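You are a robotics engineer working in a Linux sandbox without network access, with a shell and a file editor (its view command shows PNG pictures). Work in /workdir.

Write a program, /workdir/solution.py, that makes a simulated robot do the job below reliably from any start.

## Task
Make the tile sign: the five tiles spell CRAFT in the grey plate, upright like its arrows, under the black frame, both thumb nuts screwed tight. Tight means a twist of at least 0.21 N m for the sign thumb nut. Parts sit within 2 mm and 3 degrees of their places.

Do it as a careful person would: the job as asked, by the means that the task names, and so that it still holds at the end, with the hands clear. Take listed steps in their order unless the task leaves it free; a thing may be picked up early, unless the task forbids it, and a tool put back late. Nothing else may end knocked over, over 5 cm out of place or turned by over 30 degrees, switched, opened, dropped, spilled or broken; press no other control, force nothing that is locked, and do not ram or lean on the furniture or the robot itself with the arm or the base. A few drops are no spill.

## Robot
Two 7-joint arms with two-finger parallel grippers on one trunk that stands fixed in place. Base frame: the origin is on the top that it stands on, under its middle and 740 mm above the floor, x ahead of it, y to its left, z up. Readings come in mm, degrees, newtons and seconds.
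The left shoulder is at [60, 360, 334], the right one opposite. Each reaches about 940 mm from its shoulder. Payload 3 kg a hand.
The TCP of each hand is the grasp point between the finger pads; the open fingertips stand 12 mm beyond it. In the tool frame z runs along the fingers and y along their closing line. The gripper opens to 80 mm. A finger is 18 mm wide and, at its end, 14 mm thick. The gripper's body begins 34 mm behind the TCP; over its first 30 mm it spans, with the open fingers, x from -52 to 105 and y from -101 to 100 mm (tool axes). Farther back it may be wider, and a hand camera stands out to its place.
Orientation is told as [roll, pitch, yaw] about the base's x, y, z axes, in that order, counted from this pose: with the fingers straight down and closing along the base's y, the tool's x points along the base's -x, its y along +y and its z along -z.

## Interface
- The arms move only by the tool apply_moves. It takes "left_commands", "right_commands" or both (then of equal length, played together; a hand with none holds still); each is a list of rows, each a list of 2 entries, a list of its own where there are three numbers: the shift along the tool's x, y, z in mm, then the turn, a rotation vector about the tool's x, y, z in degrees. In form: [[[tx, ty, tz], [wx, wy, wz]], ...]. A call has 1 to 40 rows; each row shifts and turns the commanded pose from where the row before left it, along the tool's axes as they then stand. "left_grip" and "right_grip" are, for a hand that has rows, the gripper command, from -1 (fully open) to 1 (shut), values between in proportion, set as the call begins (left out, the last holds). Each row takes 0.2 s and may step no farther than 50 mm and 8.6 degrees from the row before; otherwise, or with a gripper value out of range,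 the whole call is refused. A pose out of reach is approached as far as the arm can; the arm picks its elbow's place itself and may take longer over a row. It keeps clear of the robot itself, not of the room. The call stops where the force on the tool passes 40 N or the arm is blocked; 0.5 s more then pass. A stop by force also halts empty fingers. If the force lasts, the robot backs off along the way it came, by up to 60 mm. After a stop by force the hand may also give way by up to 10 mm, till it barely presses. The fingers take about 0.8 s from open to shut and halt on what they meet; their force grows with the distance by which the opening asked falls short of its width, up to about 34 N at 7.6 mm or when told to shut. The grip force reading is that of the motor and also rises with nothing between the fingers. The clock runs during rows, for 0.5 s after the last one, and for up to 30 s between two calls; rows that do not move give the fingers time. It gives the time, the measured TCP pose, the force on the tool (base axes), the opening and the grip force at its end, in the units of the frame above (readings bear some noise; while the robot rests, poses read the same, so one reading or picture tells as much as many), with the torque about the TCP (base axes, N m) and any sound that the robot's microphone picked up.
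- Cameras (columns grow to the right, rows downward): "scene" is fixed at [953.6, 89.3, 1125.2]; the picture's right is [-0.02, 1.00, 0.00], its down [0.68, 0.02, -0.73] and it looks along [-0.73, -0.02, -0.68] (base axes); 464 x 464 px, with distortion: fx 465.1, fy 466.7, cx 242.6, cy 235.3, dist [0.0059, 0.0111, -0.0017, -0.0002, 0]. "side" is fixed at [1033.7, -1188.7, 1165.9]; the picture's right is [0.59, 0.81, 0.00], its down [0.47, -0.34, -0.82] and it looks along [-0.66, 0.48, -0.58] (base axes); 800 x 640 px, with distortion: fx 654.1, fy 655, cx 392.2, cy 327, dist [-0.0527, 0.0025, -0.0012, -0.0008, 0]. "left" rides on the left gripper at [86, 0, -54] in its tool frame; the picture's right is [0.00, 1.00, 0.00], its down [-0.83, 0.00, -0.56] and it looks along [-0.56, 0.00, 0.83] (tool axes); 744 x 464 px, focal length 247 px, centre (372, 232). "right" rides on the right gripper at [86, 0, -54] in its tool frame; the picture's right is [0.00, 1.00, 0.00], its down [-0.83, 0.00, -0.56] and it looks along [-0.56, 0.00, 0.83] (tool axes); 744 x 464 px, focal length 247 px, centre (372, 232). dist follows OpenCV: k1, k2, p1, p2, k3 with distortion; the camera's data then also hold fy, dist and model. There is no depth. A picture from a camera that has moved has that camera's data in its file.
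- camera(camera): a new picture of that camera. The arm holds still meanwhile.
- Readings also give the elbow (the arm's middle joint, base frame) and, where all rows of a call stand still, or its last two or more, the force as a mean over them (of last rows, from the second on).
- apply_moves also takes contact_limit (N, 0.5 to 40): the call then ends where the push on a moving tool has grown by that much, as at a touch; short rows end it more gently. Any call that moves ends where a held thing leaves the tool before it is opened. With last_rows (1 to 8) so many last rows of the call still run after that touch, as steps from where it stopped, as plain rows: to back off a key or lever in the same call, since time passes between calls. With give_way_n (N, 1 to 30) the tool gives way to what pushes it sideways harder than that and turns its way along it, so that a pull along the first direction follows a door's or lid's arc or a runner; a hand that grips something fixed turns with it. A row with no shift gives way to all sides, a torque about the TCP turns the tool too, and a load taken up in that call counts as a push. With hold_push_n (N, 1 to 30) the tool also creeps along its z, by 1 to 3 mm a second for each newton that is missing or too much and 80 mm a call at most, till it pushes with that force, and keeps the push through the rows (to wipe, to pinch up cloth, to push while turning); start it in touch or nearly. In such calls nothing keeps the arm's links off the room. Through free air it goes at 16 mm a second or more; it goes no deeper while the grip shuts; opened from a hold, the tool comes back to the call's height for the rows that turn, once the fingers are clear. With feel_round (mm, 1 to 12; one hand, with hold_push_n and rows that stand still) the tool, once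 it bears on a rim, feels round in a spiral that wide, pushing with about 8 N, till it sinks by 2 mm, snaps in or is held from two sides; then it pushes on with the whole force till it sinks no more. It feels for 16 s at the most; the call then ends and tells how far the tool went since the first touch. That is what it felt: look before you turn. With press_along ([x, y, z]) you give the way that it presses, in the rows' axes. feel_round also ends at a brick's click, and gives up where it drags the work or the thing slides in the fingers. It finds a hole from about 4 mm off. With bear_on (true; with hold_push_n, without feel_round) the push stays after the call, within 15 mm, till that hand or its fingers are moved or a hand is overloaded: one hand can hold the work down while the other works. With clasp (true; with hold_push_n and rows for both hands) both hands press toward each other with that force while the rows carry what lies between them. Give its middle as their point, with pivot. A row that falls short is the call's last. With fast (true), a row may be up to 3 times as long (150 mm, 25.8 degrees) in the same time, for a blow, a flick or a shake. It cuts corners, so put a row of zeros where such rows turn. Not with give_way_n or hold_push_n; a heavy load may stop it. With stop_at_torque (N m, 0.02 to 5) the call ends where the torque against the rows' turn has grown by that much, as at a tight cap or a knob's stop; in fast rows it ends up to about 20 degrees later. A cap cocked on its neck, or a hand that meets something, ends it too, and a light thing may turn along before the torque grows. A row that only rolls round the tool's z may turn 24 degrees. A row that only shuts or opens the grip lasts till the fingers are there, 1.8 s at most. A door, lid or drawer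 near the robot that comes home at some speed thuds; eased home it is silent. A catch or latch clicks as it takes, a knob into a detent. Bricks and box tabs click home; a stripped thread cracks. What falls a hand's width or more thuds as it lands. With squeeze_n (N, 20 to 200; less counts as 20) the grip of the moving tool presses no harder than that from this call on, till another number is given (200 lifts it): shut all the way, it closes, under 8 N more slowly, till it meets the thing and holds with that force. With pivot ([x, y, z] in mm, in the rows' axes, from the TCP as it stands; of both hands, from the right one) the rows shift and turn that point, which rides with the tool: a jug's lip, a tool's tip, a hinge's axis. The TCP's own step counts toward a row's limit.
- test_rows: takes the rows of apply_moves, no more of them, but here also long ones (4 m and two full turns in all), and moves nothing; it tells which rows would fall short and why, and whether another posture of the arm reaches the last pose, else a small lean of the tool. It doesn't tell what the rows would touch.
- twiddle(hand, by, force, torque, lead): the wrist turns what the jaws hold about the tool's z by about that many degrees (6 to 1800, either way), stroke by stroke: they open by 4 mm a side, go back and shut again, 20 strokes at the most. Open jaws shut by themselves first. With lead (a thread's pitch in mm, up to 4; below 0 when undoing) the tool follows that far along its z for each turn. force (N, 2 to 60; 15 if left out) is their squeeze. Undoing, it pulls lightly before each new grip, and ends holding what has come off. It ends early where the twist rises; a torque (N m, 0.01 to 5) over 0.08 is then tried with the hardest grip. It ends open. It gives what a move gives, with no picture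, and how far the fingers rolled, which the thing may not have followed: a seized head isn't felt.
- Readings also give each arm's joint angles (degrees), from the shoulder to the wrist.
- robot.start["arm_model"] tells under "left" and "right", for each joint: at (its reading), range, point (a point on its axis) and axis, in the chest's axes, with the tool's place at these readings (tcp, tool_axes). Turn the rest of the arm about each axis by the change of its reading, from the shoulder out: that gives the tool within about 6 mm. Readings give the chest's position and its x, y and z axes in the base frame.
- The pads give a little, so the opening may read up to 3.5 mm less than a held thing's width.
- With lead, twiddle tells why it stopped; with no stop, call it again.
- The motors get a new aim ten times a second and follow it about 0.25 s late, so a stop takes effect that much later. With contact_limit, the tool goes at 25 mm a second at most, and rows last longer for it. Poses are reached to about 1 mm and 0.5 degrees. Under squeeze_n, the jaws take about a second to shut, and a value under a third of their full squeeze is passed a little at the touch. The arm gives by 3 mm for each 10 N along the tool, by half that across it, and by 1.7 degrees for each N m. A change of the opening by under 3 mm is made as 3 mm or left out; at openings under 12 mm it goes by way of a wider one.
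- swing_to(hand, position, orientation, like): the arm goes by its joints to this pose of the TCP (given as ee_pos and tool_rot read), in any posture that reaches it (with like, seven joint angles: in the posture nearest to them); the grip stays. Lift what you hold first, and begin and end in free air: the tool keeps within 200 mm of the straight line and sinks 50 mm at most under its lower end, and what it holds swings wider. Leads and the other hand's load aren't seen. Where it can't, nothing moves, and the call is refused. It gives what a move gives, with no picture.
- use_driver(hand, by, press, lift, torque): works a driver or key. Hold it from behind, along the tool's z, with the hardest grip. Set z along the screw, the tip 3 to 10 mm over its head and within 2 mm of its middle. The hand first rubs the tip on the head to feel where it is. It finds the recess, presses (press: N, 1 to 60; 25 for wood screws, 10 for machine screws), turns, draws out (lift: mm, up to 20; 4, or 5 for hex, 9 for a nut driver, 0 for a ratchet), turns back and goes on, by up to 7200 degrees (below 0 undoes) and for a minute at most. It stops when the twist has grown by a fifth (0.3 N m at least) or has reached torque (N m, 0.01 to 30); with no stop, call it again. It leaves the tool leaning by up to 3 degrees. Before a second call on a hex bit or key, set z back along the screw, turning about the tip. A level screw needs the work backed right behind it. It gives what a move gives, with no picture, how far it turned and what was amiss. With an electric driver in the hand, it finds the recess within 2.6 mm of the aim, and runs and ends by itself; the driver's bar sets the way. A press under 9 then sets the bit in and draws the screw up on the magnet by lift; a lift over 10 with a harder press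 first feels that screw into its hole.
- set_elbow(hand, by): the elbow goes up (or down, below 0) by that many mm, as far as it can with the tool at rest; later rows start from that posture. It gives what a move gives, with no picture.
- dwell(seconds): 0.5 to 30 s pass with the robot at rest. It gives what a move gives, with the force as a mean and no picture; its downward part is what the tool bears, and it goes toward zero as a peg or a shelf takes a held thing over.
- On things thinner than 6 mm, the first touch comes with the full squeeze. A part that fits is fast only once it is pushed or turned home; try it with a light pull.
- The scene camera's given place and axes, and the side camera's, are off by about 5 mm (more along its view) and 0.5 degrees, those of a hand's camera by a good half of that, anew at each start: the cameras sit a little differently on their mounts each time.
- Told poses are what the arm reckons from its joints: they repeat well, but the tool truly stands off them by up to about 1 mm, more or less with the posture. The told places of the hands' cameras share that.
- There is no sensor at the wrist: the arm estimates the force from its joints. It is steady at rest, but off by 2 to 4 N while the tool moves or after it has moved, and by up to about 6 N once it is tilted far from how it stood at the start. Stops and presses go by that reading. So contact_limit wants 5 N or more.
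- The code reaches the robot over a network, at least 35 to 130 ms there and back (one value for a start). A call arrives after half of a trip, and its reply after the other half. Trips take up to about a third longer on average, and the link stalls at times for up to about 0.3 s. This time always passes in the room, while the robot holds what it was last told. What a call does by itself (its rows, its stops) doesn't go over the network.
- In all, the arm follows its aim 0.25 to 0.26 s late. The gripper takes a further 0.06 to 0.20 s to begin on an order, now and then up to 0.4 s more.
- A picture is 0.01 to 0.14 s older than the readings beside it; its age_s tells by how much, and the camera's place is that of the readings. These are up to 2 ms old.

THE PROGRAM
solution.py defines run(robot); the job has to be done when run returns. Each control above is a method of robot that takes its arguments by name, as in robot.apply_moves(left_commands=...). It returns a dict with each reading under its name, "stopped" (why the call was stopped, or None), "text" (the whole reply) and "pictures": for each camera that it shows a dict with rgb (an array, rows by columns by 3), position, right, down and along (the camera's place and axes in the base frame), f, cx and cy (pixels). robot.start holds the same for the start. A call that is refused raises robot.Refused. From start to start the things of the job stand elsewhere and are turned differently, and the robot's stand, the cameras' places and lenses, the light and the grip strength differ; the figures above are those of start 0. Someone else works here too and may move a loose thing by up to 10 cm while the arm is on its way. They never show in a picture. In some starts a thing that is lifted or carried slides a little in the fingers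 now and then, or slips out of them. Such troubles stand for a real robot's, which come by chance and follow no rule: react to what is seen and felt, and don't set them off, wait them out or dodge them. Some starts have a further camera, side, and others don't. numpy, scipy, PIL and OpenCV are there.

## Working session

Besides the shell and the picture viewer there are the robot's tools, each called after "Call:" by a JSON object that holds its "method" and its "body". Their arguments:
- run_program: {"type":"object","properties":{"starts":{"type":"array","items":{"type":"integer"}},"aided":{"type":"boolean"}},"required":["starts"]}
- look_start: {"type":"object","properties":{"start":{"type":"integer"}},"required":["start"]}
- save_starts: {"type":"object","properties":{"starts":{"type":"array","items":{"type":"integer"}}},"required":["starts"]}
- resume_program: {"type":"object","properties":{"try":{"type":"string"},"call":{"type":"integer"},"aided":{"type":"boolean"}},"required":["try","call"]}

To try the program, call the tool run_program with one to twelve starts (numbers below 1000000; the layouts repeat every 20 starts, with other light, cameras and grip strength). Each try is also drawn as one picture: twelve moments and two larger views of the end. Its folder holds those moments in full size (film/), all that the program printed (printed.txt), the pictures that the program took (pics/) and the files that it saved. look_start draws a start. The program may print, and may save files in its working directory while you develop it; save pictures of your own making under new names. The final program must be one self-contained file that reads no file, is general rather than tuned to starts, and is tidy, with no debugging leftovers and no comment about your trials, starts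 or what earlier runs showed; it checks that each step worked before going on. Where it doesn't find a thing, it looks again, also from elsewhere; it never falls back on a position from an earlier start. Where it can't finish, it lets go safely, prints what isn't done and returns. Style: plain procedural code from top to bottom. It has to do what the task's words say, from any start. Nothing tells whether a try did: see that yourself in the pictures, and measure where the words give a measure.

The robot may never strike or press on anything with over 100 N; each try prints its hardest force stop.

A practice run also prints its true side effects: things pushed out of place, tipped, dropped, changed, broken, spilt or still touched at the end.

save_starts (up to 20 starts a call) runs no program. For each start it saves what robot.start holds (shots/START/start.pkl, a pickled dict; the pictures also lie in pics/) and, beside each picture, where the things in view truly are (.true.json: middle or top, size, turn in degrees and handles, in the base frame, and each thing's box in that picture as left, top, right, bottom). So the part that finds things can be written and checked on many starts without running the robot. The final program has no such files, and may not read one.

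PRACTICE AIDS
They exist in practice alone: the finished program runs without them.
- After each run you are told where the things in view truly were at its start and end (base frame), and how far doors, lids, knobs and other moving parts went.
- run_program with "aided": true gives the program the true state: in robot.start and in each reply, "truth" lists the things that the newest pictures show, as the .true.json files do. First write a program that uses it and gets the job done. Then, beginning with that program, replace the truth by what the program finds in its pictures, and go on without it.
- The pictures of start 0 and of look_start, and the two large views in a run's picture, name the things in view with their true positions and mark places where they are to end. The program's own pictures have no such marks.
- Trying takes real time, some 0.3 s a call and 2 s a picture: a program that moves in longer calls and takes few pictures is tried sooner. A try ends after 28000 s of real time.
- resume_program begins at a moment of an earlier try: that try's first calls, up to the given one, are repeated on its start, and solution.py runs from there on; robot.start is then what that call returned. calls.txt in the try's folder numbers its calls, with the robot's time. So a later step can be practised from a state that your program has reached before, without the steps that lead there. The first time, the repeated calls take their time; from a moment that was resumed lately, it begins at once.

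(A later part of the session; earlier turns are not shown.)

Call:
{"method": "run_program", "body": {"starts": [9,18,19,7,15,2,10,11], "aided": true}}

```text
start 9: the program ran to its end; ended at 539 s after 374 calls; force stops 0; side effects: none; picture: runs/029_start9/film.png
truly, at the start (base frame, mm): sign plate middle [399.0, 38.0, 19.0], turned 87.0 degrees; purple letter tile middle [271.0, -271.0, 20.0], turned 116.0 degrees; green letter tile middle [310.0, -352.0, 20.0], turned -154.0 degrees; yellow letter tile middle [352.0, -231.0, 20.0], turned 116.0 degrees; red letter tile middle [288.0, 308.0, 20.0], turned -10.0 degrees; blue letter tile middle [303.0, 397.0, 20.0], turned 80.0 degrees; sign frame middle [274.0, 44.0, 23.0], turned 89.0 degrees; sign thumb nut middle [369.0, -381.0, 12.0], turned -143.0 degrees; sign thumb nut middle [351.0, 325.0, 16.0], turned 61.0 degrees; right tile board middle [339.0, 345.0, 8.0], turned 80.0 degrees
truly, at the end (base frame, mm): sign plate middle [399.0, 37.0, 19.0], turned 87.0 degrees; purple letter tile middle [406.0, 153.0, 16.0], turned 87.0 degrees; green letter tile middle [399.0, 37.0, 16.0], turned 87.0 degrees; yellow letter tile middle [396.0, -21.0, 16.0], turned 87.0 degrees; red letter tile middle [393.0, -79.0, 16.0], turned 87.0 degrees; blue letter tile middle [403.0, 95.0, 16.0], turned 87.0 degrees; sign frame middle [400.0, 37.0, 24.0], turned 87.0 degrees; sign thumb nut middle [408.0, 197.0, 34.0], turned -23.0 degrees; sign thumb nut middle [390.0, -123.0, 34.0], turned -168.0 degrees; first print browser page middle [287.0, 742.0, 553.0], turned to -44.0 degrees (shut -55.0, open 55.0); second print browser page middle [304.0, 807.0, 553.0], turned to -36.0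 degrees (shut -55.0, open 55.0)
truly, parts that move: first print browser page turns from -55 (shut) to 55 (open) degrees: -44 at the start, -44 to -44 on the way, -44 at the end; second print browser page turns from -55 (shut) to 55 (open) degrees: -36 at the start, -36 to -36 on the way, -36 at the end
                                                                                                                                                                                                                                                                                                                                                                                                                                                                                                                                                                                                                                                                                                                                                                                                                                                                                                                                                                                                                                                                                                                                                                                                                                                                                                                                                                                                                                                                                                                                                                                                                                                                                                                                                                                                                                                                                                                                                                                                                                                                                                                                                                           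                                                                                                                                                                                                                                                                                                   
END ['C', 'R', 'A', 'F', 'T', 'frame', 'first nut', 'second nut'] {'first nut': -1, 'second nut': 1} 374 calls 662 s

start 18: the program ran to its end; ended at 803 s after 616 calls; force stops 0; side effects: none; picture: runs/029_start18/film.png
truly, at the start (base frame, mm): sign plate middle [264.0, -57.0, 19.0], turned -89.0 degrees; purple letter tile middle [367.0, 206.0, 20.0], turned -80.0 degrees; green letter tile middle [353.0, 294.0, 20.0], turned 10.0 degrees; yellow letter tile middle [279.0, 191.0, 20.0], turned -80.0 degrees; red letter tile middle [368.0, -369.0, 20.0], turned 160.0 degrees; blue letter tile middle [337.0, -454.0, 20.0], turned -110.0 degrees; sign frame middle [415.0, -73.0, 23.0], turned -100.0 degrees; sign thumb nut middle [235.0, 326.0, 13.0], turned 45.0 degrees; sign thumb nut middle [252.0, -332.0, 16.0], turned 128.0 degrees; frame rest board middle [415.0, -73.0, 10.0], turned -100.0 degrees; right tile board middle [311.0, -396.0, 8.0], turned -110.0 degrees; first print browser page middle [363.0, -792.0, 553.0], turned to -44.0 degrees (shut -55.0, open 55.0); left tile board middle [316.0, 243.0, 8.0], turned -80.0 degrees
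truly, at the end (base frame, mm): sign plate middle [264.0, -57.0, 19.0], turned -89.0 degrees; purple letter tile middle [267.0, -173.0, 16.0], turned -89.0 degrees; green letter tile middle [264.0, -57.0, 16.0], turned -89.0 degrees; yellow letter tile middle [263.0, 0.0, 16.0], turned -89.0 degrees; red letter tile middle [262.0, 58.0, 16.0], turned -89.0 degrees; blue letter tile middle [266.0, -115.0, 16.0], turned -89.0 degrees; sign frame middle [265.0, -58.0, 25.0], turned -89.0 degrees; sign thumb nut middle [235.0, 326.0, 13.0], turned 44.0 degrees; sign thumb nut middle [267.0, -217.0, 34.0], turned 13.0 degrees; first print browser page middle [363.0, -792.0, 553.0], turned to -44.0 degrees (shut -55.0, open 55.0)
truly, parts that move: first print browser page turns from -55 (shut) to 55 (open) degrees: -44 at the start, -44 to -44 on the way, -44 at the end
                                                                                                                                                                                                                                                                                                                                                                                                                                                                                                                                                                                                                                                                                                                                                                                                                                                                                                                                                                                                                                                                                                                                                                                                                                                                                                                                                                                                                                                                                                                                                                         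                                                                                                                                                                                                                                                                                                                                                                                                                                                                                                                                                                                                                                                                                                                                                                                                                                                                                                                                     
END ['C', 'R', 'A', 'F', 'T', 'frame', 'first nut'] {'first nut': 1} 616 calls 932 s

start 19: the program ran to its end; ended at 709 s after 517 calls; force stops 0; side effects: none; picture: runs/029_start19/film.png
truly, at the start (base frame, mm): sign plate middle [389.0, -78.0, 19.0], turned 93.0 degrees; purple letter tile middle [256.0, -334.0, 20.0], turned 95.0 degrees; green letter tile middle [265.0, -424.0, 20.0], turned -175.0 degrees; yellow letter tile middle [346.0, -326.0, 20.0], turned 95.0 degrees; red letter tile middle [275.0, 168.0, 20.0], turned -1.0 degrees; blue letter tile middle [277.0, 258.0, 20.0], turned 89.0 degrees; sign frame middle [265.0, -75.0, 23.0], turned 90.0 degrees; sign thumb nut middle [270.0, -279.0, 11.0], turned -179.0 degrees; sign thumb nut middle [356.0, 189.0, 16.0], turned -128.0 degrees; right tile board middle [321.0, 213.0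, 8.0], turned 89.0 degrees; left tile board middle [305.0, -375.0, 8.0], turned 95.0 degrees; frame rest board middle [265.0, -75.0, 10.0], turned 90.0 degrees
truly, at the end (base frame, mm): sign plate middle [391.0, -80.0, 19.0], turned 94.0 degrees; purple letter tile middle [383.0, 35.0, 16.0], turned 94.0 degrees; green letter tile middle [390.0, -80.0, 16.0], turned 94.0 degrees; yellow letter tile middle [395.0, -138.0, 16.0], turned 93.0 degrees; red letter tile middle [398.0, -196.0, 16.0], turned 94.0 degrees; blue letter tile middle [387.0, -22.0, 16.0], turned 94.0 degrees; sign frame middle [391.0, -81.0, 24.0], turned 93.0 degrees; sign thumb nut middle [381.0, 79.0, 34.0], turned -57.0 degrees; sign thumb nut middle [401.0, -240.0, 34.0], turned 5.0 degrees
                                                                                                                                                                                                                                                                                                                                                                                                                                                                                                                                                                                                                                                                                                                                                                                                                                                                                                                                                                                                                                                                                                                                                                                                                                                                                                                                                                                                                                                                                                                                                                                                                                                                            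                                                                                                                                                                                                                                                                                                                                                                                                                                                                                                                                                                                                                                                                                                                                                                                                  
END ['C', 'R', 'A', 'F', 'T', 'frame', 'first nut', 'second nut'] {'first nut': -1, 'second nut': 1} 517 calls 832 s

start 7: the program ran to its end; ended at 566 s after 379 calls; force stops 0; side effects: none; picture: runs/029_start7/film.png
truly, at the start (base frame, mm): sign plate middle [404.0, 65.0, 19.0], turned 83.0 degrees; purple letter tile middle [285.0, -185.0, 20.0], turned 90.0 degrees; green letter tile middle [285.0, -275.0, 20.0], turned -180.0 degrees; yellow letter tile middle [375.0, -185.0, 20.0], turned 90.0 degrees; red letter tile middle [284.0, 357.0, 20.0], turned -2.0 degrees; blue letter tile middle [287.0, 447.0, 20.0], turned 88.0 degrees; sign frame middle [265.0, 79.0, 23.0], turned 93.0 degrees; sign thumb nut middle [225.0, -322.0, 8.0], turned 85.0 degrees; sign thumb nut middle [393.0, 351.0, 16.0], turned -174.0 degrees; right tile board middle [330.0, 401.0, 8.0], turned 88.0 degrees; left tile board middle [330.0, -230.0, 8.0], turned 90.0 degrees
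truly, at the end (base frame, mm): sign plate middle [404.0, 65.0, 19.0], turned 82.0 degrees; purple letter tile middle [419.0, 180.0, 16.0], turned 82.0 degrees; green letter tile middle [403.0, 65.0, 16.0], turned 82.0 degrees; yellow letter tile middle [395.0, 8.0, 16.0], turned 82.0 degrees; red letter tile middle [388.0, -50.0, 16.0], turned 82.0 degrees; blue letter tile middle [411.0, 122.0, 16.0], turned 82.0 degrees; sign frame middle [403.0, 65.0, 24.0], turned 82.0 degrees; sign thumb nut middle [382.0, -94.0, 34.0], turned 43.0 degrees; sign thumb nut middle [425.0, 223.0, 34.0], turned 83.0 degrees; first print browser page middle [287.0, 792.0, 553.0], turned to -44.0 degrees (shut -55.0, open 55.0)
truly, parts that move: first print browser page turns from -55 (shut) to 55 (open) degrees: -44 at the start, -44 to -44 on the way, -44 at the end
                                                                                                                                                                                                                                                                                                                                                                                                                                                                                                                                                                                                                                                                                                                                                                                                                                                                                                                                                                                                                                                                                                                                                                                                                                                                                                                                                                                                                                                                                                                                                                                      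                                                                                                                                                                                                                                                                                                                                                                                                                                                                                                                                                                                                                                                                                                                                                                                                                                                                                        
END ['C', 'R', 'A', 'F', 'T', 'frame', 'first nut', 'second nut'] {'first nut': 1, 'second nut': -1} 379 calls 704 s

start 15: the program ran to its end; ended at 651 s after 466 calls; force stops 1, the hardest at 40 N; side effects: none; picture: runs/029_start15/film.png
truly, at the start (base frame, mm): sign plate middle [240.0, -69.0, 19.0], turned 98.0 degrees; purple letter tile middle [397.0, 193.0, 20.0], turned -83.0 degrees; green letter tile middle [386.0, 283.0, 20.0], turned 7.0 degrees; yellow letter tile middle [308.0, 182.0, 20.0], turned -83.0 degrees; red letter tile middle [363.0, -325.0, 20.0], turned -176.0 degrees; blue letter tile middle [370.0, -415.0, 20.0], turned -86.0 degrees; sign frame middle [434.0, -67.0, 23.0], turned -79.0 degrees; sign thumb nut middle [282.0, 313.0, 16.0], turned 106.0 degrees; sign thumb nut middle [257.0, -342.0, 16.0], turned -170.0 degrees; frame rest board middle [434.0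, -67.0, 10.0], turned -79.0 degrees; right tile board middle [322.0, -374.0, 8.0], turned -86.0 degrees; left tile board middle [347.0, 232.0, 8.0], turned -83.0 degrees
truly, at the end (base frame, mm): sign plate middle [128.0, -44.0, 19.0], turned 54.0 degrees; purple letter tile middle [196.0, 50.0, 16.0], turned 54.0 degrees; green letter tile middle [128.0, -44.0, 16.0], turned 54.0 degrees; yellow letter tile middle [94.0, -91.0, 16.0], turned 54.0 degrees; red letter tile middle [60.0, -138.0, 16.0], turned 54.0 degrees; blue letter tile middle [162.0, 3.0, 16.0], turned 54.0 degrees; sign frame middle [128.0, -44.0, 24.0], turned -126.0 degrees; sign thumb nut middle [222.0, 85.0, 34.0], turned -44.0 degrees; sign thumb nut middle [34.0, -174.0, 37.0], turned 50.0 degrees; right tile board middle [322.0, -374.0, 8.0], turned -86.0 degrees; first print browser page middle [362.0, -792.0, 553.0], turned to -44.0 degrees (shut -55.0, open 55.0); frame rest board middle [434.0, -67.0, 10.0], turned -79.0 degrees
truly, parts that move: first print browser page turns from -55 (shut) to 55 (open) degrees: -44 at the start, -44 to -44 on the way, -44 at the end
                                                                                                                                                                                                                                                                                                                                                                                                                                                                                                                                                                                                                                                                                                                                                                                                                                                                                                                                                                                                                                                                                                                                                                                                                                                               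                                                                                                                                                                                                                                                                                                                                                                                                                                                                                                                                                                                                                                                                                                                                                                                                                                                                                                                                                                                                                                                                                                                                                                                                                             
END ['C', 'R', 'A', 'F', 'T', 'frame', 'first nut'] {'first nut': 1, 'second nut': -1} 466 calls 839 s

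start 2: the program ran to its end; ended at 582 s after 419 calls; force stops 0; side effects: none; picture: runs/029_start2/film.png
truly, at the start (base frame, mm): sign plate middle [262.0, 41.0, 19.0], turned -93.0 degrees; purple letter tile middle [397.0, 302.0, 20.0], turned -93.0 degrees; green letter tile middle [401.0, 392.0, 20.0], turned -3.0 degrees; yellow letter tile middle [307.0, 307.0, 20.0], turned -93.0 degrees; red letter tile middle [360.0, -265.0, 20.0], turned 177.0 degrees; blue letter tile middle [355.0, -355.0, 20.0], turned -93.0 degrees; sign frame middle [410.0, 59.0, 23.0], turned -82.0 degrees; sign thumb nut middle [304.0, 434.0, 16.0], turned 41.0 degrees; sign thumb nut middle [260.0, -273.0, 16.0], turned 164.0 degrees; frame rest board middle [410.0, 59.0, 10.0], turned -82.0 degrees; right tile board middle [312.0, -308.0, 8.0], turned -93.0 degrees; left tile board middle [354.0, 349.0, 8.0], turned -93.0 degrees
truly, at the end (base frame, mm): sign plate middle [260.0, 42.0, 19.0], turned -94.0 degrees; purple letter tile middle [253.0, -73.0, 16.0], turned -94.0 degrees; green letter tile middle [261.0, 42.0, 16.0], turned -94.0 degrees; yellow letter tile middle [264.0, 100.0, 16.0], turned -94.0 degrees; red letter tile middle [267.0, 158.0, 16.0], turned -94.0 degrees; blue letter tile middle [257.0, -15.0, 16.0], turned -93.0 degrees; sign frame middle [261.0, 42.0, 24.0], turned -94.0 degrees; sign thumb nut middle [250.0, -117.0, 34.0], turned -82.0 degrees; sign thumb nut middle [270.0, 202.0, 34.0], turned -109.0 degrees; first print browser page middle [363.0, -692.0, 553.0], turned to -44.0 degrees (shut -55.0, open 55.0); second print browser page middle [346.0, -757.0, 553.0], turned to -36.0 degrees (shut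 -55.0, open 55.0)
truly, parts that move: first print browser page turns from -55 (shut) to 55 (open) degrees: -44 at the start, -44 to -44 on the way, -44 at the end; second print browser page turns from -55 (shut) to 55 (open) degrees: -36 at the start, -36 to -36 on the way, -36 at the end
                                                                                                                                                                                                                                                                                                                                                                                                                                                                                                                                                                                                                                                                                                                                                                                                                                                                                                                                                                                                                                                                                                                                                                                                                                                                                                                                                                                                                                                                                                                                                                                                                                                                                                                                                                                                                                                                                                                                                                                                                                                                                                                                                                                         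                                                                                                                                                                                                                                                                                     
END ['C', 'R', 'A', 'F', 'T', 'frame', 'first nut', 'second nut'] {'first nut': 1, 'second nut': -1} 419 calls 704 s

start 10: the program ran to its end; ended at 533 s after 352 calls; force stops 0; side effects: none; picture: runs/029_start10/film.png
truly, at the start (base frame, mm): sign plate middle [404.0, 119.0, 19.0], turned 92.0 degrees; purple letter tile middle [242.0, -182.0, 20.0], turned 108.0 degrees; green letter tile middle [270.0, -267.0, 20.0], turned -162.0 degrees; yellow letter tile middle [328.0, -154.0, 20.0], turned 108.0 degrees; red letter tile middle [284.0, 428.0, 20.0], turned -9.0 degrees; blue letter tile middle [299.0, 517.0, 20.0], turned 81.0 degrees; sign frame middle [239.0, 126.0, 23.0], turned 95.0 degrees; sign thumb nut middle [381.0, -237.0, 16.0], turned -144.0 degrees; sign thumb nut middle [405.0, 391.0, 16.0], turned 45.0 degrees; right tile board middle [336.0, 466.0, 8.0], turned 81.0 degrees; frame rest board middle [239.0, 126.0, 10.0], turned 95.0 degrees; left tile board middle [299.0, -211.0, 8.0], turned 108.0 degrees
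truly, at the end (base frame, mm): sign plate middle [406.0, 121.0, 19.0], turned 92.0 degrees; purple letter tile middle [402.0, 237.0, 16.0], turned 92.0 degrees; green letter tile middle [406.0, 122.0, 16.0], turned 92.0 degrees; yellow letter tile middle [407.0, 63.0, 16.0], turned 92.0 degrees; red letter tile middle [409.0, 6.0, 16.0], turned 92.0 degrees; blue letter tile middle [404.0, 179.0, 16.0], turned 92.0 degrees; sign frame middle [405.0, 122.0, 24.0], turned 92.0 degrees; sign thumb nut middle [411.0, -39.0, 34.0], turned -171.0 degrees; sign thumb nut middle [401.0, 281.0, 34.0], turned -88.0 degrees
                                                                                                                                                                                                                                                                                                                                                                                                                                                                                                                                                                                                                                                                                                                                                                                                                                                                                                                                                                                                                                                                                                                                                                                                                                                                                                                                                                                                                                                                                                                                                                                                                                                                                                                                                                                                                                              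                                                                                                                                                                                                                                                                                                                                                                                                                                                                                                                                                                                                                                
END ['C', 'R', 'A', 'F', 'T', 'frame', 'first nut', 'second nut'] {'first nut': 1, 'second nut': -1} 352 calls 706 s

start 11: the program ran to its end; ended at 587 s after 410 calls; force stops 0; side effects: none; picture: runs/029_start11/film.png
truly, at the start (base frame, mm): sign plate middle [403.0, 73.0, 19.0], turned 98.0 degrees; purple letter tile middle [275.0, -203.0, 20.0], turned 78.0 degrees; green letter tile middle [257.0, -291.0, 20.0], turned 168.0 degrees; yellow letter tile middle [363.0, -222.0, 20.0], turned 78.0 degrees; red letter tile middle [285.0, 347.0, 20.0], turned -4.0 degrees; blue letter tile middle [292.0, 437.0, 20.0], turned 86.0 degrees; sign frame middle [252.0, 64.0, 23.0], turned 86.0 degrees; sign thumb nut middle [318.0, -316.0, 16.0], turned 2.0 degrees; sign thumb nut middle [374.0, 395.0, 16.0], turned -19.0 degrees; right tile board middle [333.0, 389.0, 8.0], turned 86.0 degrees
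truly, at the end (base frame, mm): sign plate middle [402.0, 74.0, 19.0], turned 97.0 degrees; purple letter tile middle [387.0, 188.0, 16.0], turned 97.0 degrees; green letter tile middle [401.0, 74.0, 16.0], turned 97.0 degrees; yellow letter tile middle [409.0, 16.0, 16.0], turned 97.0 degrees; red letter tile middle [417.0, -42.0, 16.0], turned 97.0 degrees; blue letter tile middle [394.0, 131.0, 16.0], turned 97.0 degrees; sign frame middle [401.0, 74.0, 24.0], turned 97.0 degrees; sign thumb nut middle [422.0, -85.0, 34.0], turned -22.0 degrees; sign thumb nut middle [382.0, 232.0, 34.0], turned -137.0 degrees; first print browser page middle [287.0, 792.0, 553.0], turned to -44.0 degrees (shut -55.0, open 55.0)
truly, parts that move: first print browser page turns from -55 (shut) to 55 (open) degrees: -44 at the start, -44 to -44 on the way, -44 at the end
                                                                                                                                                                                                                                                                                                                                                                                                                                                                                                                                                                                                                                                                                                                                                                                                                                                                                                                                                                                                                                                                                                                                                                                                                                                                                                                                                                                                                                                                                                                                                                                  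                                                                                                                                                                                                                                                                                                                                                                                                                                                                                                                                                                                                                                                                                                                                                                                                                                                                                            
END ['C', 'R', 'A', 'F', 'T', 'frame', 'first nut', 'second nut'] {'first nut': 1, 'second nut': -1} 410 calls 727 s
```

```bash
cd /workdir; ./lg 029_start15 230 | sed -n '/>bring  second nut/,$p' | head -110
```

```text
>bring  second nut  
 >pick_up  second nut
   #244 364s r apply T[220.2 90.1 135.4|-169.6 t0.2] w41.1 q [  54    9   16  142   -4   30 -117] F [-1.8, 0.9, -0.5] M-0.14 G0  
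   #245 368s r swing T[429.4 -390.1 540.3|-0.1 t0.1] w41.1 q [ -4 -32  -1 119   0  93  -4] F [-1.9, 1.6, 0.1] M-0.03 G0  
  choose_grasp  second nut = (left T[0.0 0.0 3.0|-150.0 t0.0] True) 
  #247 369s l apply T[430.0 390.1 539.7|0.0 t0.2] w42.0 q [ -4 -32  -1 119   0  93  -4] F [-0.5, 0.9, -0.7] M0.03 G0  
  #248 372s l swing T[331.3 -289.9 134.3|-150.1 t0.2] w42.0 q [ 65  40   2  89  -2  51 -81] F [0.8, 1.1, -0.3] M-0.03 G0  
  #250 373s l apply T[254.1 -342.0 65.8|-150.0 t0.2] w42.0 q [ 68  52   8  80  -9  49 -71] F [0.4, 1.6, 0.6] M0.00 G0  
  spot  second nut v251 [ 254.64 -341.65   22.81] 25 = P[257.8 -342.7 23.0|-0.0 t0.0] 
  #253 375s l apply T[257.7 -342.2 66.2|-150.0 t0.1] w42.0 q [ 68  52   8  80  -9  49 -71] F [-1.0, 2.3, -0.2] M-0.07 G0  
  #255 376s l apply T[257.9 -342.3 39.7|-150.0 t0.1] w42.0 q [ 68  55   8  78 -10  47 -71] F [-1.6, 2.1, 0.1] M-0.02 G0  
  #256 378s l apply T[258.0 -342.4 26.4|-150.0 t0.2] w42.0 q [ 68  57   8  78 -10  46 -71] F [-1.0, 0.9, 0.4] M0.01 G0  
  #257 379s l apply T[258.1 -342.5 26.4|-150.0 t0.1] w28.8 q [ 68  57   8  78 -10  46 -71] F [-1.1, 0.9, 0.4] M0.01 G40 [(34.0, -44.0)] 
 pick_up  = (left True) 
 >set_nut  left
   #259 381s l apply T[262.1 -226.1 78.7|-142.4 t0.2] w28.8 q [ 62  34   9 111  -9  35 -66] F [-1.6, 1.2, -0.4] M0.01 G40  
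    fit fitted (v260) P[262.2 -226.8 75.0|7.6 t1.6] 0.88 20
    fit fitted (v260) P[262.5 -226.5 75.6|7.6 t0.2] 0.96 20
   see_in_hand  left v260 = True T[-0.4 0.4 3.1|-150.0 t0.0]
    spot  plate v260 [241.25 -67.64  11.24] 130 = None 
   see_plate  v260 = False P[241.3 -67.6 11.2|97.5 t0.0]
   #262 385s l apply T[262.4 -225.9 78.5|-92.8 t0.2] w28.8 q [ 72  34  -1 112   1  35 -22] F [0.7, 0.6, 1.5] M-0.13 G40  
    fit fitted (v263) P[263.2 -225.9 75.5|57.2 t0.5] 1.00 20
    fit fitted (v263) P[263.2 -226.1 75.3|57.2 t0.1] 1.00 20
   see_in_hand  left v263 = True T[-0.2 0.8 3.2|-150.0 t0.1]
    spot  plate v263 [241.25 -67.64  11.24] 130 = None 
   see_plate  v263 = False P[241.3 -67.6 11.2|97.5 t0.0]
   #265 388s l apply T[288.8 -184.9 210.6|-142.3 t0.2] w28.8 q [ 59  16   8 117  -3  47 -73] F [-0.7, -1.0, -0.4] M-0.15 G40  
    fit fitted (v266) P[289.5 -185.2 207.9|7.7 t0.9] 1.00 20
    fit fitted (v266) P[289.2 -185.4 207.6|7.7 t0.2] 1.00 20
   see_in_hand  left v266 = True T[-0.4 0.6 3.0|-150.0 t0.1]
    spot  plate v266 [241.25 -67.64  11.24] 130 = P[127.1 -42.6 11.2|53.0 t0.1] 
   see_plate  v266 = True P[127.1 -42.6 11.2|53.0 t0.0]
   #268 391s l apply T[262.4 -226.4 78.2|-142.7 t0.0] w28.8 q [ 65  34   6 111  -6  35 -68] F [-0.3, 0.6, 0.5] M0.10 G40  
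  sight_load  left T[262.2 -226.3 78.0|-142.5 t0.0] = True 
   #269 test left hand would fall short: row 5, 6, 7, 8 (row 5: the arm would meet the other arm; short by 20.0 mm and 6.0 degrees; another posture of the arm reaches the last pose)
   #270 393s l apply T[288.9 -185.6 134.8|-142.7 t0.1] w28.8 q [ 60  24   7 118  -5  39 -72] F [0.3, 1.1, 1.1] M-0.10 G40  
   #271 REFUSED swing_to it found no way there; nothing moved
   #272 395s l swing T[139.6 -154.2 137.7|-105.4 t0.2] w28.8 q [ 74  14   7 134  -3  33 -22] F [-1.4, 0.1, -0.1] M-0.02 G40  
   #273 REFUSED swing_to it found no way there; nothing moved
   #274 REFUSED swing_to it found no way there; nothing moved
   #275 396s l swing T[107.0 -139.2 137.7|-96.0 t0.2] w28.8 q [ 77  11   8 137  -3  31 -10] F [0.0, 1.1, 0.8] M-0.09 G40  
   #276 REFUSED swing_to it found no way there; nothing moved
  sight_load  left T[30.9 -170.4 78.0|-67.0 t0.0] = False 
 set_nut  = False 
 >set_down  left
  #278 401s l apply T[533.9 41.0 66.2|-95.7 t0.2] w28.8 q [ 38  29  -4 122   4  29 -64] F [-2.2, 1.0, -1.0] M-0.08 G40  
  #279 402s l apply T[534.2 41.0 34.2|-95.6 t0.2] w28.8 q [ 38  34  -3 121   4  25 -64] F [0.6, 1.3, 0.1] M-0.10 G40  
   #280 404s l apply T[534.2 40.7 18.1|-95.7 t0.2] w28.5 q [ 37  36  -3 120   4  24 -64] F [-0.3, 1.0, 2.3] M-0.03 G40  STOP row 7 (left hand): touch was asked; the commanded pose now li
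  sink  left 14.96 = 3.14 
  #281 405s l apply T[534.2 40.7 18.0|-95.7 t0.2] w40.5 q [ 37  36  -3 120   4  24 -64] F [0.1, 0.7, 1.9] M-0.02 G0  
  #282 406s l apply T[533.9 41.1 65.8|-95.7 t0.2] w40.5 q [ 37  29  -3 122   3  28 -64] F [0.5, 1.1, 0.5] M-0.03 G0  
 set_down  = None 
 >pick_up  second nut
  choose_grasp  second nut = (left T[0.0 0.0 3.0|-144.3 t0.0] True) 
  #284 407s l apply T[534.1 40.9 65.8|-95.7 t0.2] w40.5 q [ 37  29  -3 122   3  29 -64] F [0.5, 1.1, 0.6] M-0.04 G0  
  #286 409s l apply T[534.2 41.2 66.2|-90.0 t0.2] w40.5 q [ 38  29  -4 122   4  29 -59] F [-0.2, 1.8, 0.4] M-0.02 G0  
  spot  second nut v287 [534.89  40.66  15.14] 25 = P[535.1 40.3 15.4|-0.0 t0.0] 
  #289 411s l apply T[534.2 41.3 66.0|-90.0 t0.2] w40.5 q [ 38  29  -4 122   4  29 -59] F [-0.1, 1.8, 0.4] M-0.02 G0  
  #291 412s l apply T[534.6 41.3 32.8|-90.0 t0.2] w40.5 q [ 38  34  -3 121   4  25 -59] F [-0.3, 1.4, 0.6] M-0.06 G0  
  #292 413s l apply T[534.7 41.3 18.0|-90.0 t0.2] w40.5 q [ 37  36  -3 120   4  24 -59] F [-0.9, 1.8, 1.3] M-0.06 G0  
  #293 414s l apply T[534.7 41.3 18.0|-90.0 t0.2] w29.1 q [ 37  36  -3 120   4  24 -59] F [-1.0, 1.8, 1.5] M-0.06 G40 [(34.0, -44.0)] 
 pick_up  = (left True) 
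 >set_nut  left
   #295 421s l apply T[39.0 -167.9 78.1|-67.2 t0.2] w29.1 q [ 37  38  52 128 -50  39  59] F [-1.8, 1.4, -0.5] M-0.03 G40  
  sight_load  left T[30.9 -170.4 78.0|-67.0 t0.0] = False 
 set_nut  = False 
 >set_down  left
  #297 426s l apply T[535.4 40.9 65.9|-67.2 t0.4] w29.1 q [-12  41  45 119 -48  39  -2] F [1.1, 0.9, -1.5] M-0.02 G40  
  #298 427s l apply T[535.4 40.7 33.1|-67.2 t0.3] w29.1 q [ -9  45  41 117 -51  37   0] F [1.0, 1.3, 0.5] M0.04 G40  
   #299 429s l apply T[535.2 40.7 18.3|-67.2 t0.4] w29.1 q [ -8  47  40 116 -52  36   0] F [0.6, 0.8, 0.2] M-0.04 G40  STOP row 7 (left hand): touch was asked; the commanded pose now li
  sink  left 14.61 = 3.69 
  #300 430s l apply T[535.1 40.7 18.2|-67.2 t0.4] w41.1 q [ -8  47  40 116 -52  36   0] F [0.5, 1.0, 0.0] M-0.02 G0  
  #301 431s l apply T[534.7 40.8 66.4|-67.2 t0.4] w41.1 q [-11  41  44 119 -47  39  -3] F [-0.8, 1.2, 0.7] M-0.08 G0  
 set_down  = None 
 >pick_up  second nut
  choose_grasp  second nut = (left T[0.0 0.0 3.0|-167.1 t0.0] True) 
  #303 432s l apply T[534.6 40.6 66.0|-67.2 t0.3] w41.1 q [-11  41  44 119 -47  39  -3] F [-0.8, 1.2, 0.7] M-0.06 G0  
  #305 434s l apply T[535.7 40.2 66.0|-89.9 t0.3] w41.1 q [-14  43  47 118 -50  41 -24] F [-1.8, 0.8, -0.9] M-0.06 G0  
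  spot  second nut v306 [535.59  39.8   15.69] 25 = P[536.4 40.7 16.2|0.0 t0.0] 
  #308 435s l apply T[536.7 40.5 66.1|-89.3 t0.3] w41.1 q [-14  43  47 118 -50  41 -23] F [-0.7, 0.8, 0.0] M-0.07 G0  
  #310 436s l apply T[536.8 40.3 33.1|-89.3 t0.3] w41.1 q [-12  47  44 116 -54  39 -21] F [-1.4, 0.6, 0.4] M0.15 G0  
  #311 438s l apply T[537.1 40.3 19.1|-89.3 t0.4] w41.1 q [-10  48  42 116 -55  38 -20] F [-0.8, 0.2, -0.1] M0.08 G0  
  #312 439s l apply T[537.2 40.3 19.3|-89.3 t0.4] w29.1 q [-10  48  42 116 -55  38 -20] F [-0.6, 0.1, 0.0] M0.09 G40 [(34.0, -44.0)] 
 pick_up  = (left True) 
 >set_nut  left
   #314 445s l apply T[31.2 -169.7 78.2|-67.3 t0.1] w29.1 q [ 39  38  51 127 -50  38  59] F [-1.4, 0.1, -0.1] M-0.04 G40  
    fit fitted (v315) P[32.2 -169.9 74.5|99.8 t0.4] 0.93 17
    fit fitted (v315) P[32.2 -169.9 74.6|99.8 t0.1] 1.00 16
   see_in_hand  left v315 = True T[0.4 1.0 3.6|-167.1 t0.0]
   see_plate  v315 = True P[127.6 -43.5 11.2|53.5 t0.0]
  sight_load  left T[30.9 -170.4 78.0|-67.0 t0.0] = True 
   #316 446s l apply T[32.0 -171.7 65.7|-65.9 t0.1] w29.1 q [ 41  39  49 126 -51  38  62] F [-1.4, 0.4, -0.9] M-0.16 G40  
   #317 447s l apply T[31.8 -171.6 61.3|-67.4 t0.1] w29.1 q [ 41  40  49 126 -52  38  60] F [1.1, 2.7, 0.1] M-0.04 G40  
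  line_up  left T[31.4 -171.8 61.3|-67.3 t0.0] = None 
   #318 448s l apply T[31.9 -171.8 51.9|-67.3 t0.2] w29.1 q [ 42  40  47 126 -53  37  61] F [-0.2, 2.8, 0.8] M0.08 G40  STOP row 5 (left hand): touch was asked; the commanded pose now li
  sink  left 48.81 9 = 3.09 
  #319 449s l apply T[32.0 -171.8 51.9|-67.3 t0.2] w41.1 q [ 42  40  47 126 -53  37  61] F [0.0, 2.9, 0.5] M0.06 G0  
  #320 450s l apply T[31.7 -172.2 73.9|-67.3 t0.2] w41.1 q [ 40  38  50 127 -50  38  59] F [0.1, 1.5, 0.2] M-0.12 G0  
 set_nut  = True 
   #321 452s l apply T[32.0 -172.3 73.5|-139.1 t0.2] w41.1 q [ 32  46  59 126 -61  45  -7] F [1.1, 2.6, -0.2] M-0.03 G0  
   #323 454s l apply T[31.5 -171.3 73.1|-32.2 t0.1] w41.1 q [ 42  37  48 127 -48  37  94] F [-0.8, -0.8, 1.4] M-0.09 G0  
   fit see_on_stud (v322 v324) P[32.9 -172.7 47.3|99.8 t0.0] 0.83 50
   fit see_on_stud (v322 v324) P[32.0 -173.7 46.1|0.0 t0.0] 0.38 23
   fit see_on_stud (v322 v324) P[38.8 -175.9 40.7|0.0 t0.0] 0.15 9
   fit see_on_stud (v322 v324) P[32.9 -172.6 47.3|0.0 t0.0] 0.88 52
   fit see_on_stud (v322 v324) P[32.9 -172.6 47.3|0.0 t0.0] 0.86 51
   fit see_on_stud (v322 v324) P[32.9 -172.6 47.3|0.0 t0.0] 0.88 52
   fit see_on_stud (v322 v324) P[32.9 -172.6 47.3|0.0 t0.0] 0.88 52
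   see_plate  v322 = True P[128.2 -43.6 11.3|53.5 t0.0]
```

View /workdir/runs/029_start15/film.png

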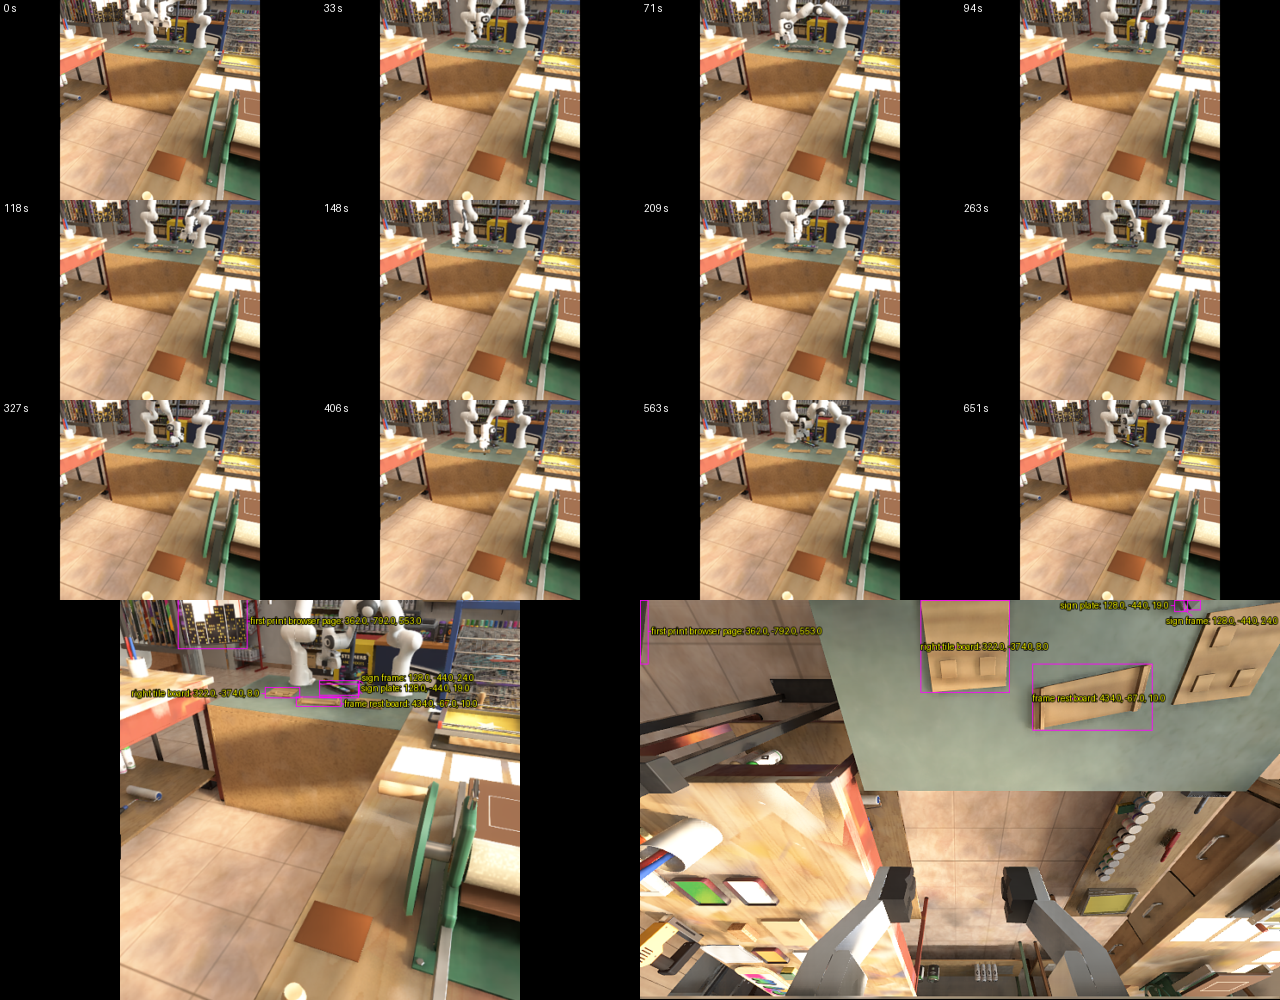

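```bash
cd /workdir && ./lg 029_start15 200 | sed -n '/>tighten  first nut/,/^tighten/p' | sed 's/ q \[[^]]*\]//' | head -70; for r in runs/028_start{0,4} runs/029*; do echo $r; ./lg $(basename $r) 220 | sed -n '/>tighten  first nut/,$p' | grep 'twist_borne\|^ *see_plate\|^tighten' | sed 's/twist_borne *[a-z]* = //; s/see_plate *v[0-9]* = True//' | tr -s ' \n' ' ' | cut -c1-420; echo; done
```

```text
>tighten  first nut
  #211 274s r apply T[220.0 89.3 66.8|-168.4 t0.2] w40.5 F [-1.2, 0.6, 0.3] M-0.01 G0  
  #212 276s r apply T[219.8 89.8 63.0|-169.4 t0.2] w40.5 F [-1.4, -0.3, 0.2] M0.15 G0  
 line_up  right T[219.8 90.2 62.7|-169.7 t0.0] = None 
  #213 277s r apply T[219.8 89.7 49.6|-169.4 t0.2] w40.5 F [-1.6, -0.1, 0.5] M0.13 G0  
 sink  right 49.68 = -0.08 
 >screw_down  right T[219.8 90.2 78.0|115.5 t0.0]
  #214 278s r apply T[220.0 90.2 49.8|-124.0 t0.2] w40.5 F [-1.3, 0.3, -0.5] M0.07 G0  
  #215 282s r apply T[220.4 90.1 49.0|-4.6 t0.2] w29.1 F [-1.8, 1.3, 0.8] M-0.05 G40 [(40.0, -97.0)] 
  #216 285s r apply T[220.3 90.0 49.2|-124.3 t0.2] w41.1 F [-0.2, 0.5, -0.1] M0.03 G0  
  #217 288s r apply T[220.3 89.9 48.6|-4.9 t0.2] w29.1 F [-0.9, 0.5, -0.2] M0.09 G40 [(39.0, 22.0)] 
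  #218 292s r apply T[220.2 90.2 48.5|-124.3 t0.3] w41.1 F [-1.3, 0.8, -0.4] M0.00 G0  
  #219 296s r apply T[220.0 90.0 47.8|-4.7 t0.1] w29.1 F [-1.8, 1.1, -0.2] M0.13 G40 [(38.0, 142.0)] 
  #220 299s r apply T[219.8 89.8 47.7|-124.0 t0.2] w41.1 F [-0.9, 1.4, -0.5] M-0.08 G0  
  #221 302s r apply T[220.4 90.3 46.9|-4.8 t0.2] w29.1 F [-1.9, 1.4, 0.1] M-0.09 G40 [(38.0, -98.0)] 
  #222 306s r apply T[220.2 89.9 47.1|-124.1 t0.1] w41.1 F [-1.6, 1.0, -0.4] M0.00 G0  
  #223 309s r apply T[219.8 90.5 46.7|-4.8 t0.1] w29.1 F [0.0, -1.4, 2.9] M0.17 G40 [(37.0, 22.0)] 
  #224 313s r apply T[219.8 89.8 46.8|-124.4 t0.1] w41.1 F [-1.0, 0.2, 0.6] M0.03 G0  
  #225 316s r apply T[221.1 90.2 46.1|-5.2 t0.2] w29.1 F [1.1, 1.3, 2.1] M0.02 G40 [(36.0, 141.0)] 
  #226 320s r apply T[220.5 90.8 46.0|-123.9 t0.2] w41.1 F [-0.6, 0.0, 0.0] M0.02 G0  
  #227 323s r apply T[220.4 90.2 45.1|-4.8 t0.1] w29.1 F [0.5, 3.5, -0.9] M0.03 G40 [(36.0, -99.0)] 
  #228 327s r apply T[219.8 90.4 45.3|-124.4 t0.1] w41.1 F [-1.0, 0.2, 1.1] M0.15 G0  
  #229 330s r apply T[219.9 90.4 44.4|-4.6 t0.1] w29.1 F [-1.1, 0.5, 0.5] M-0.12 G41 [(35.0, 21.0)] 
  #230 333s r apply T[219.4 90.5 44.5|-124.3 t0.2] w41.1 F [-1.6, 1.1, -0.2] M-0.17 G0  
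  #231 337s r apply T[220.2 90.3 43.8|-4.5 t0.2] w29.1 F [-2.6, 1.2, 0.3] M-0.07 G40 [(34.0, 141.0)] 
  #232 340s r apply T[219.7 90.0 44.1|-124.4 t0.2] w41.1 F [-0.4, 1.0, 0.3] M-0.07 G0  
  #233 344s r apply T[219.5 90.7 43.7|-4.4 t0.1] w29.1 F [-3.5, 2.4, -0.5] M0.27 G40 [(34.0, 2.0)] 
  #234 348s r apply T[219.6 90.2 43.9|-124.0 t0.1] w41.1 F [-1.4, 0.8, -0.5] M-0.09 G0  
  #235 353s r apply T[219.8 89.8 43.6|115.6 t0.3] w28.8 F [-1.7, 0.4, 0.4] M0.06 G40 [(34.0, -44.0)] 
   #236 354s r apply T[220.3 90.2 43.6|108.7 t0.2] w29.1 F [-0.7, 1.9, -0.5] M0.31 G40 [(34.0, -44.0)] 
   #237 356s r apply T[220.2 90.1 43.5|108.2 t0.2] w41.1 F [-2.0, 1.0, -0.8] M0.01 G0  
  twist_borne  right = 0.30 
 screw_down  = True 
 #238 356s r apply T[220.3 90.2 43.5|108.2 t0.2] w41.1 F [-2.0, 1.1, -0.8] M0.01 G0  
 #239 357s r apply T[220.3 89.7 78.0|108.2 t0.2] w41.1 F [-1.4, 0.1, 0.1] M-0.06 G0  
  #240 359s r apply T[220.3 89.6 77.5|39.9 t0.3] w41.1 F [-2.0, 0.2, -1.1] M0.06 G0  
  #242 362s r apply T[219.4 90.4 77.8|-169.1 t0.2] w41.1 F [-2.0, 0.1, -1.0] M-0.14 G0  
  fit see_on_stud (v241 v243) P[218.9 91.1 49.5|37.1 t0.0] 0.14 7
  fit see_on_stud (v241 v243) P[222.1 85.0 41.1|0.0 t0.0] 0.87 51
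  fit see_on_stud (v241 v243) P[222.1 85.0 41.1|0.0 t0.0] 0.86 50
  fit see_on_stud (v241 v243) P[219.4 83.0 44.5|0.0 t0.0] 0.33 19
  fit see_on_stud (v241 v243) P[226.1 86.0 44.9|0.0 t0.0] 0.29 15
  fit see_on_stud (v241 v243) P[218.9 82.7 46.2|0.0 t0.0] 0.28 15
  fit see_on_stud (v241 v243) P[227.4 86.3 46.4|0.0 t0.0] 0.24 13
   spot  plate v241 [241.25 -67.64  11.24] 130 = None 
  see_plate  v241 = False P[241.3 -67.6 11.2|97.5 t0.0]
   spot  plate v243 [241.25 -67.64  11.24] 130 = None 
  see_plate  v243 = False P[241.3 -67.6 11.2|97.5 t0.0]
 see_on_stud  right first nut = True 
tighten  = True 
runs/028_start0
 0.49 P[343.8 47.2 10.9|89.9 t0.0] tighten = True see_plate v433 = False P[343.8 47.2 10.9|89.9 t0.0] see_plate v436 = False P[343.8 47.2 10.9|89.9 t0.0] P[344.0 47.2 10.9|89.7 t0.0] P[344.1 47.5 11.3|89.6 t0.0] 0.13 0.46 P[342.8 46.7 10.8|89.5 t0.0] tighten = True 

runs/028_start4
 0.18 -0.05 0.51 P[253.6 23.2 11.0|-84.5 t0.0] tighten = True P[254.0 23.3 11.0|-84.8 t0.0] P[254.5 22.9 11.2|-84.8 t0.0] 0.49 P[254.5 22.4 10.9|-84.8 t0.0] tighten = True 

runs/029_start10
 0.30 P[405.5 122.2 10.8|91.8 t0.0] tighten = True P[406.0 121.6 10.8|91.6 t0.0] P[405.6 121.1 10.9|91.8 t0.0] 0.47 P[405.7 122.3 10.5|91.7 t0.0] tighten = True 

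runs/029_start11
 0.10 -0.01 0.28 see_plate v349 = False P[401.7 74.3 10.9|97.6 t0.0] see_plate v351 = False P[401.7 74.3 10.9|97.6 t0.0] tighten = True P[402.4 74.3 11.2|97.3 t0.0] see_plate v375 = False P[402.4 74.3 11.2|97.3 t0.0] P[402.7 74.2 11.3|97.1 t0.0] 0.21 P[401.0 74.0 10.7|97.2 t0.0] tighten = True 

runs/029_start15
 0.30 see_plate v241 = False P[241.3 -67.6 11.2|97.5 t0.0] see_plate v243 = False P[241.3 -67.6 11.2|97.5 t0.0] tighten = True see_plate v260 = False P[241.3 -67.6 11.2|97.5 t0.0] see_plate v263 = False P[241.3 -67.6 11.2|97.5 t0.0] P[127.1 -42.6 11.2|53.0 t0.0] P[127.6 -43.5 11.2|53.5 t0.0] P[128.2 -43.6 11.3|53.5 t0.0] -0.03 -0.03 -0.02 0.00 -0.02 0.00 -0.01 0.00 -0.07 0.00 -0.01 -0.02 0.01 0.00 0.01 0.00 -0.02 -0.

runs/029_start18
 0.27 P[265.6 -57.7 11.1|-89.0 t0.0] tighten = True 

runs/029_start19
 0.18 0.13 0.08 0.33 P[390.0 -80.0 11.0|93.9 t0.0] tighten = True P[390.5 -79.9 11.4|93.1 t0.0] P[390.5 -80.6 11.2|93.1 t0.0] 0.19 0.07 0.37 P[390.0 -81.5 10.7|93.1 t0.0] tighten = True 

runs/029_start2
 0.06 0.34 P[263.2 41.4 11.1|-92.8 t0.0] tighten = True see_plate v367 = False P[263.2 41.4 11.1|-92.8 t0.0] see_plate v370 = False P[263.2 41.4 11.1|-92.8 t0.0] P[262.7 42.3 10.9|-92.7 t0.0] P[262.6 42.1 11.3|-92.8 t0.0] 0.48 see_plate v415 = False P[262.6 42.1 11.3|-92.8 t0.0] P[261.0 42.2 10.7|-93.6 t0.0] tighten = True 

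runs/029_start7
 0.38 P[404.5 64.6 10.9|83.3 t0.0] tighten = True see_plate v324 = False P[404.5 64.6 10.9|83.3 t0.0] P[402.8 64.5 11.6|83.0 t0.0] P[401.7 64.6 11.4|82.7 t0.0] 0.32 P[401.5 64.8 11.1|82.4 t0.0] tighten = True 

runs/029_start9
 0.26 P[399.8 37.3 10.9|87.3 t0.0] tighten = True P[400.7 37.2 11.2|87.1 t0.0] P[401.1 37.8 11.2|87.0 t0.0] 0.24 P[400.7 36.7 10.7|86.8 t0.0] tighten = True 
```

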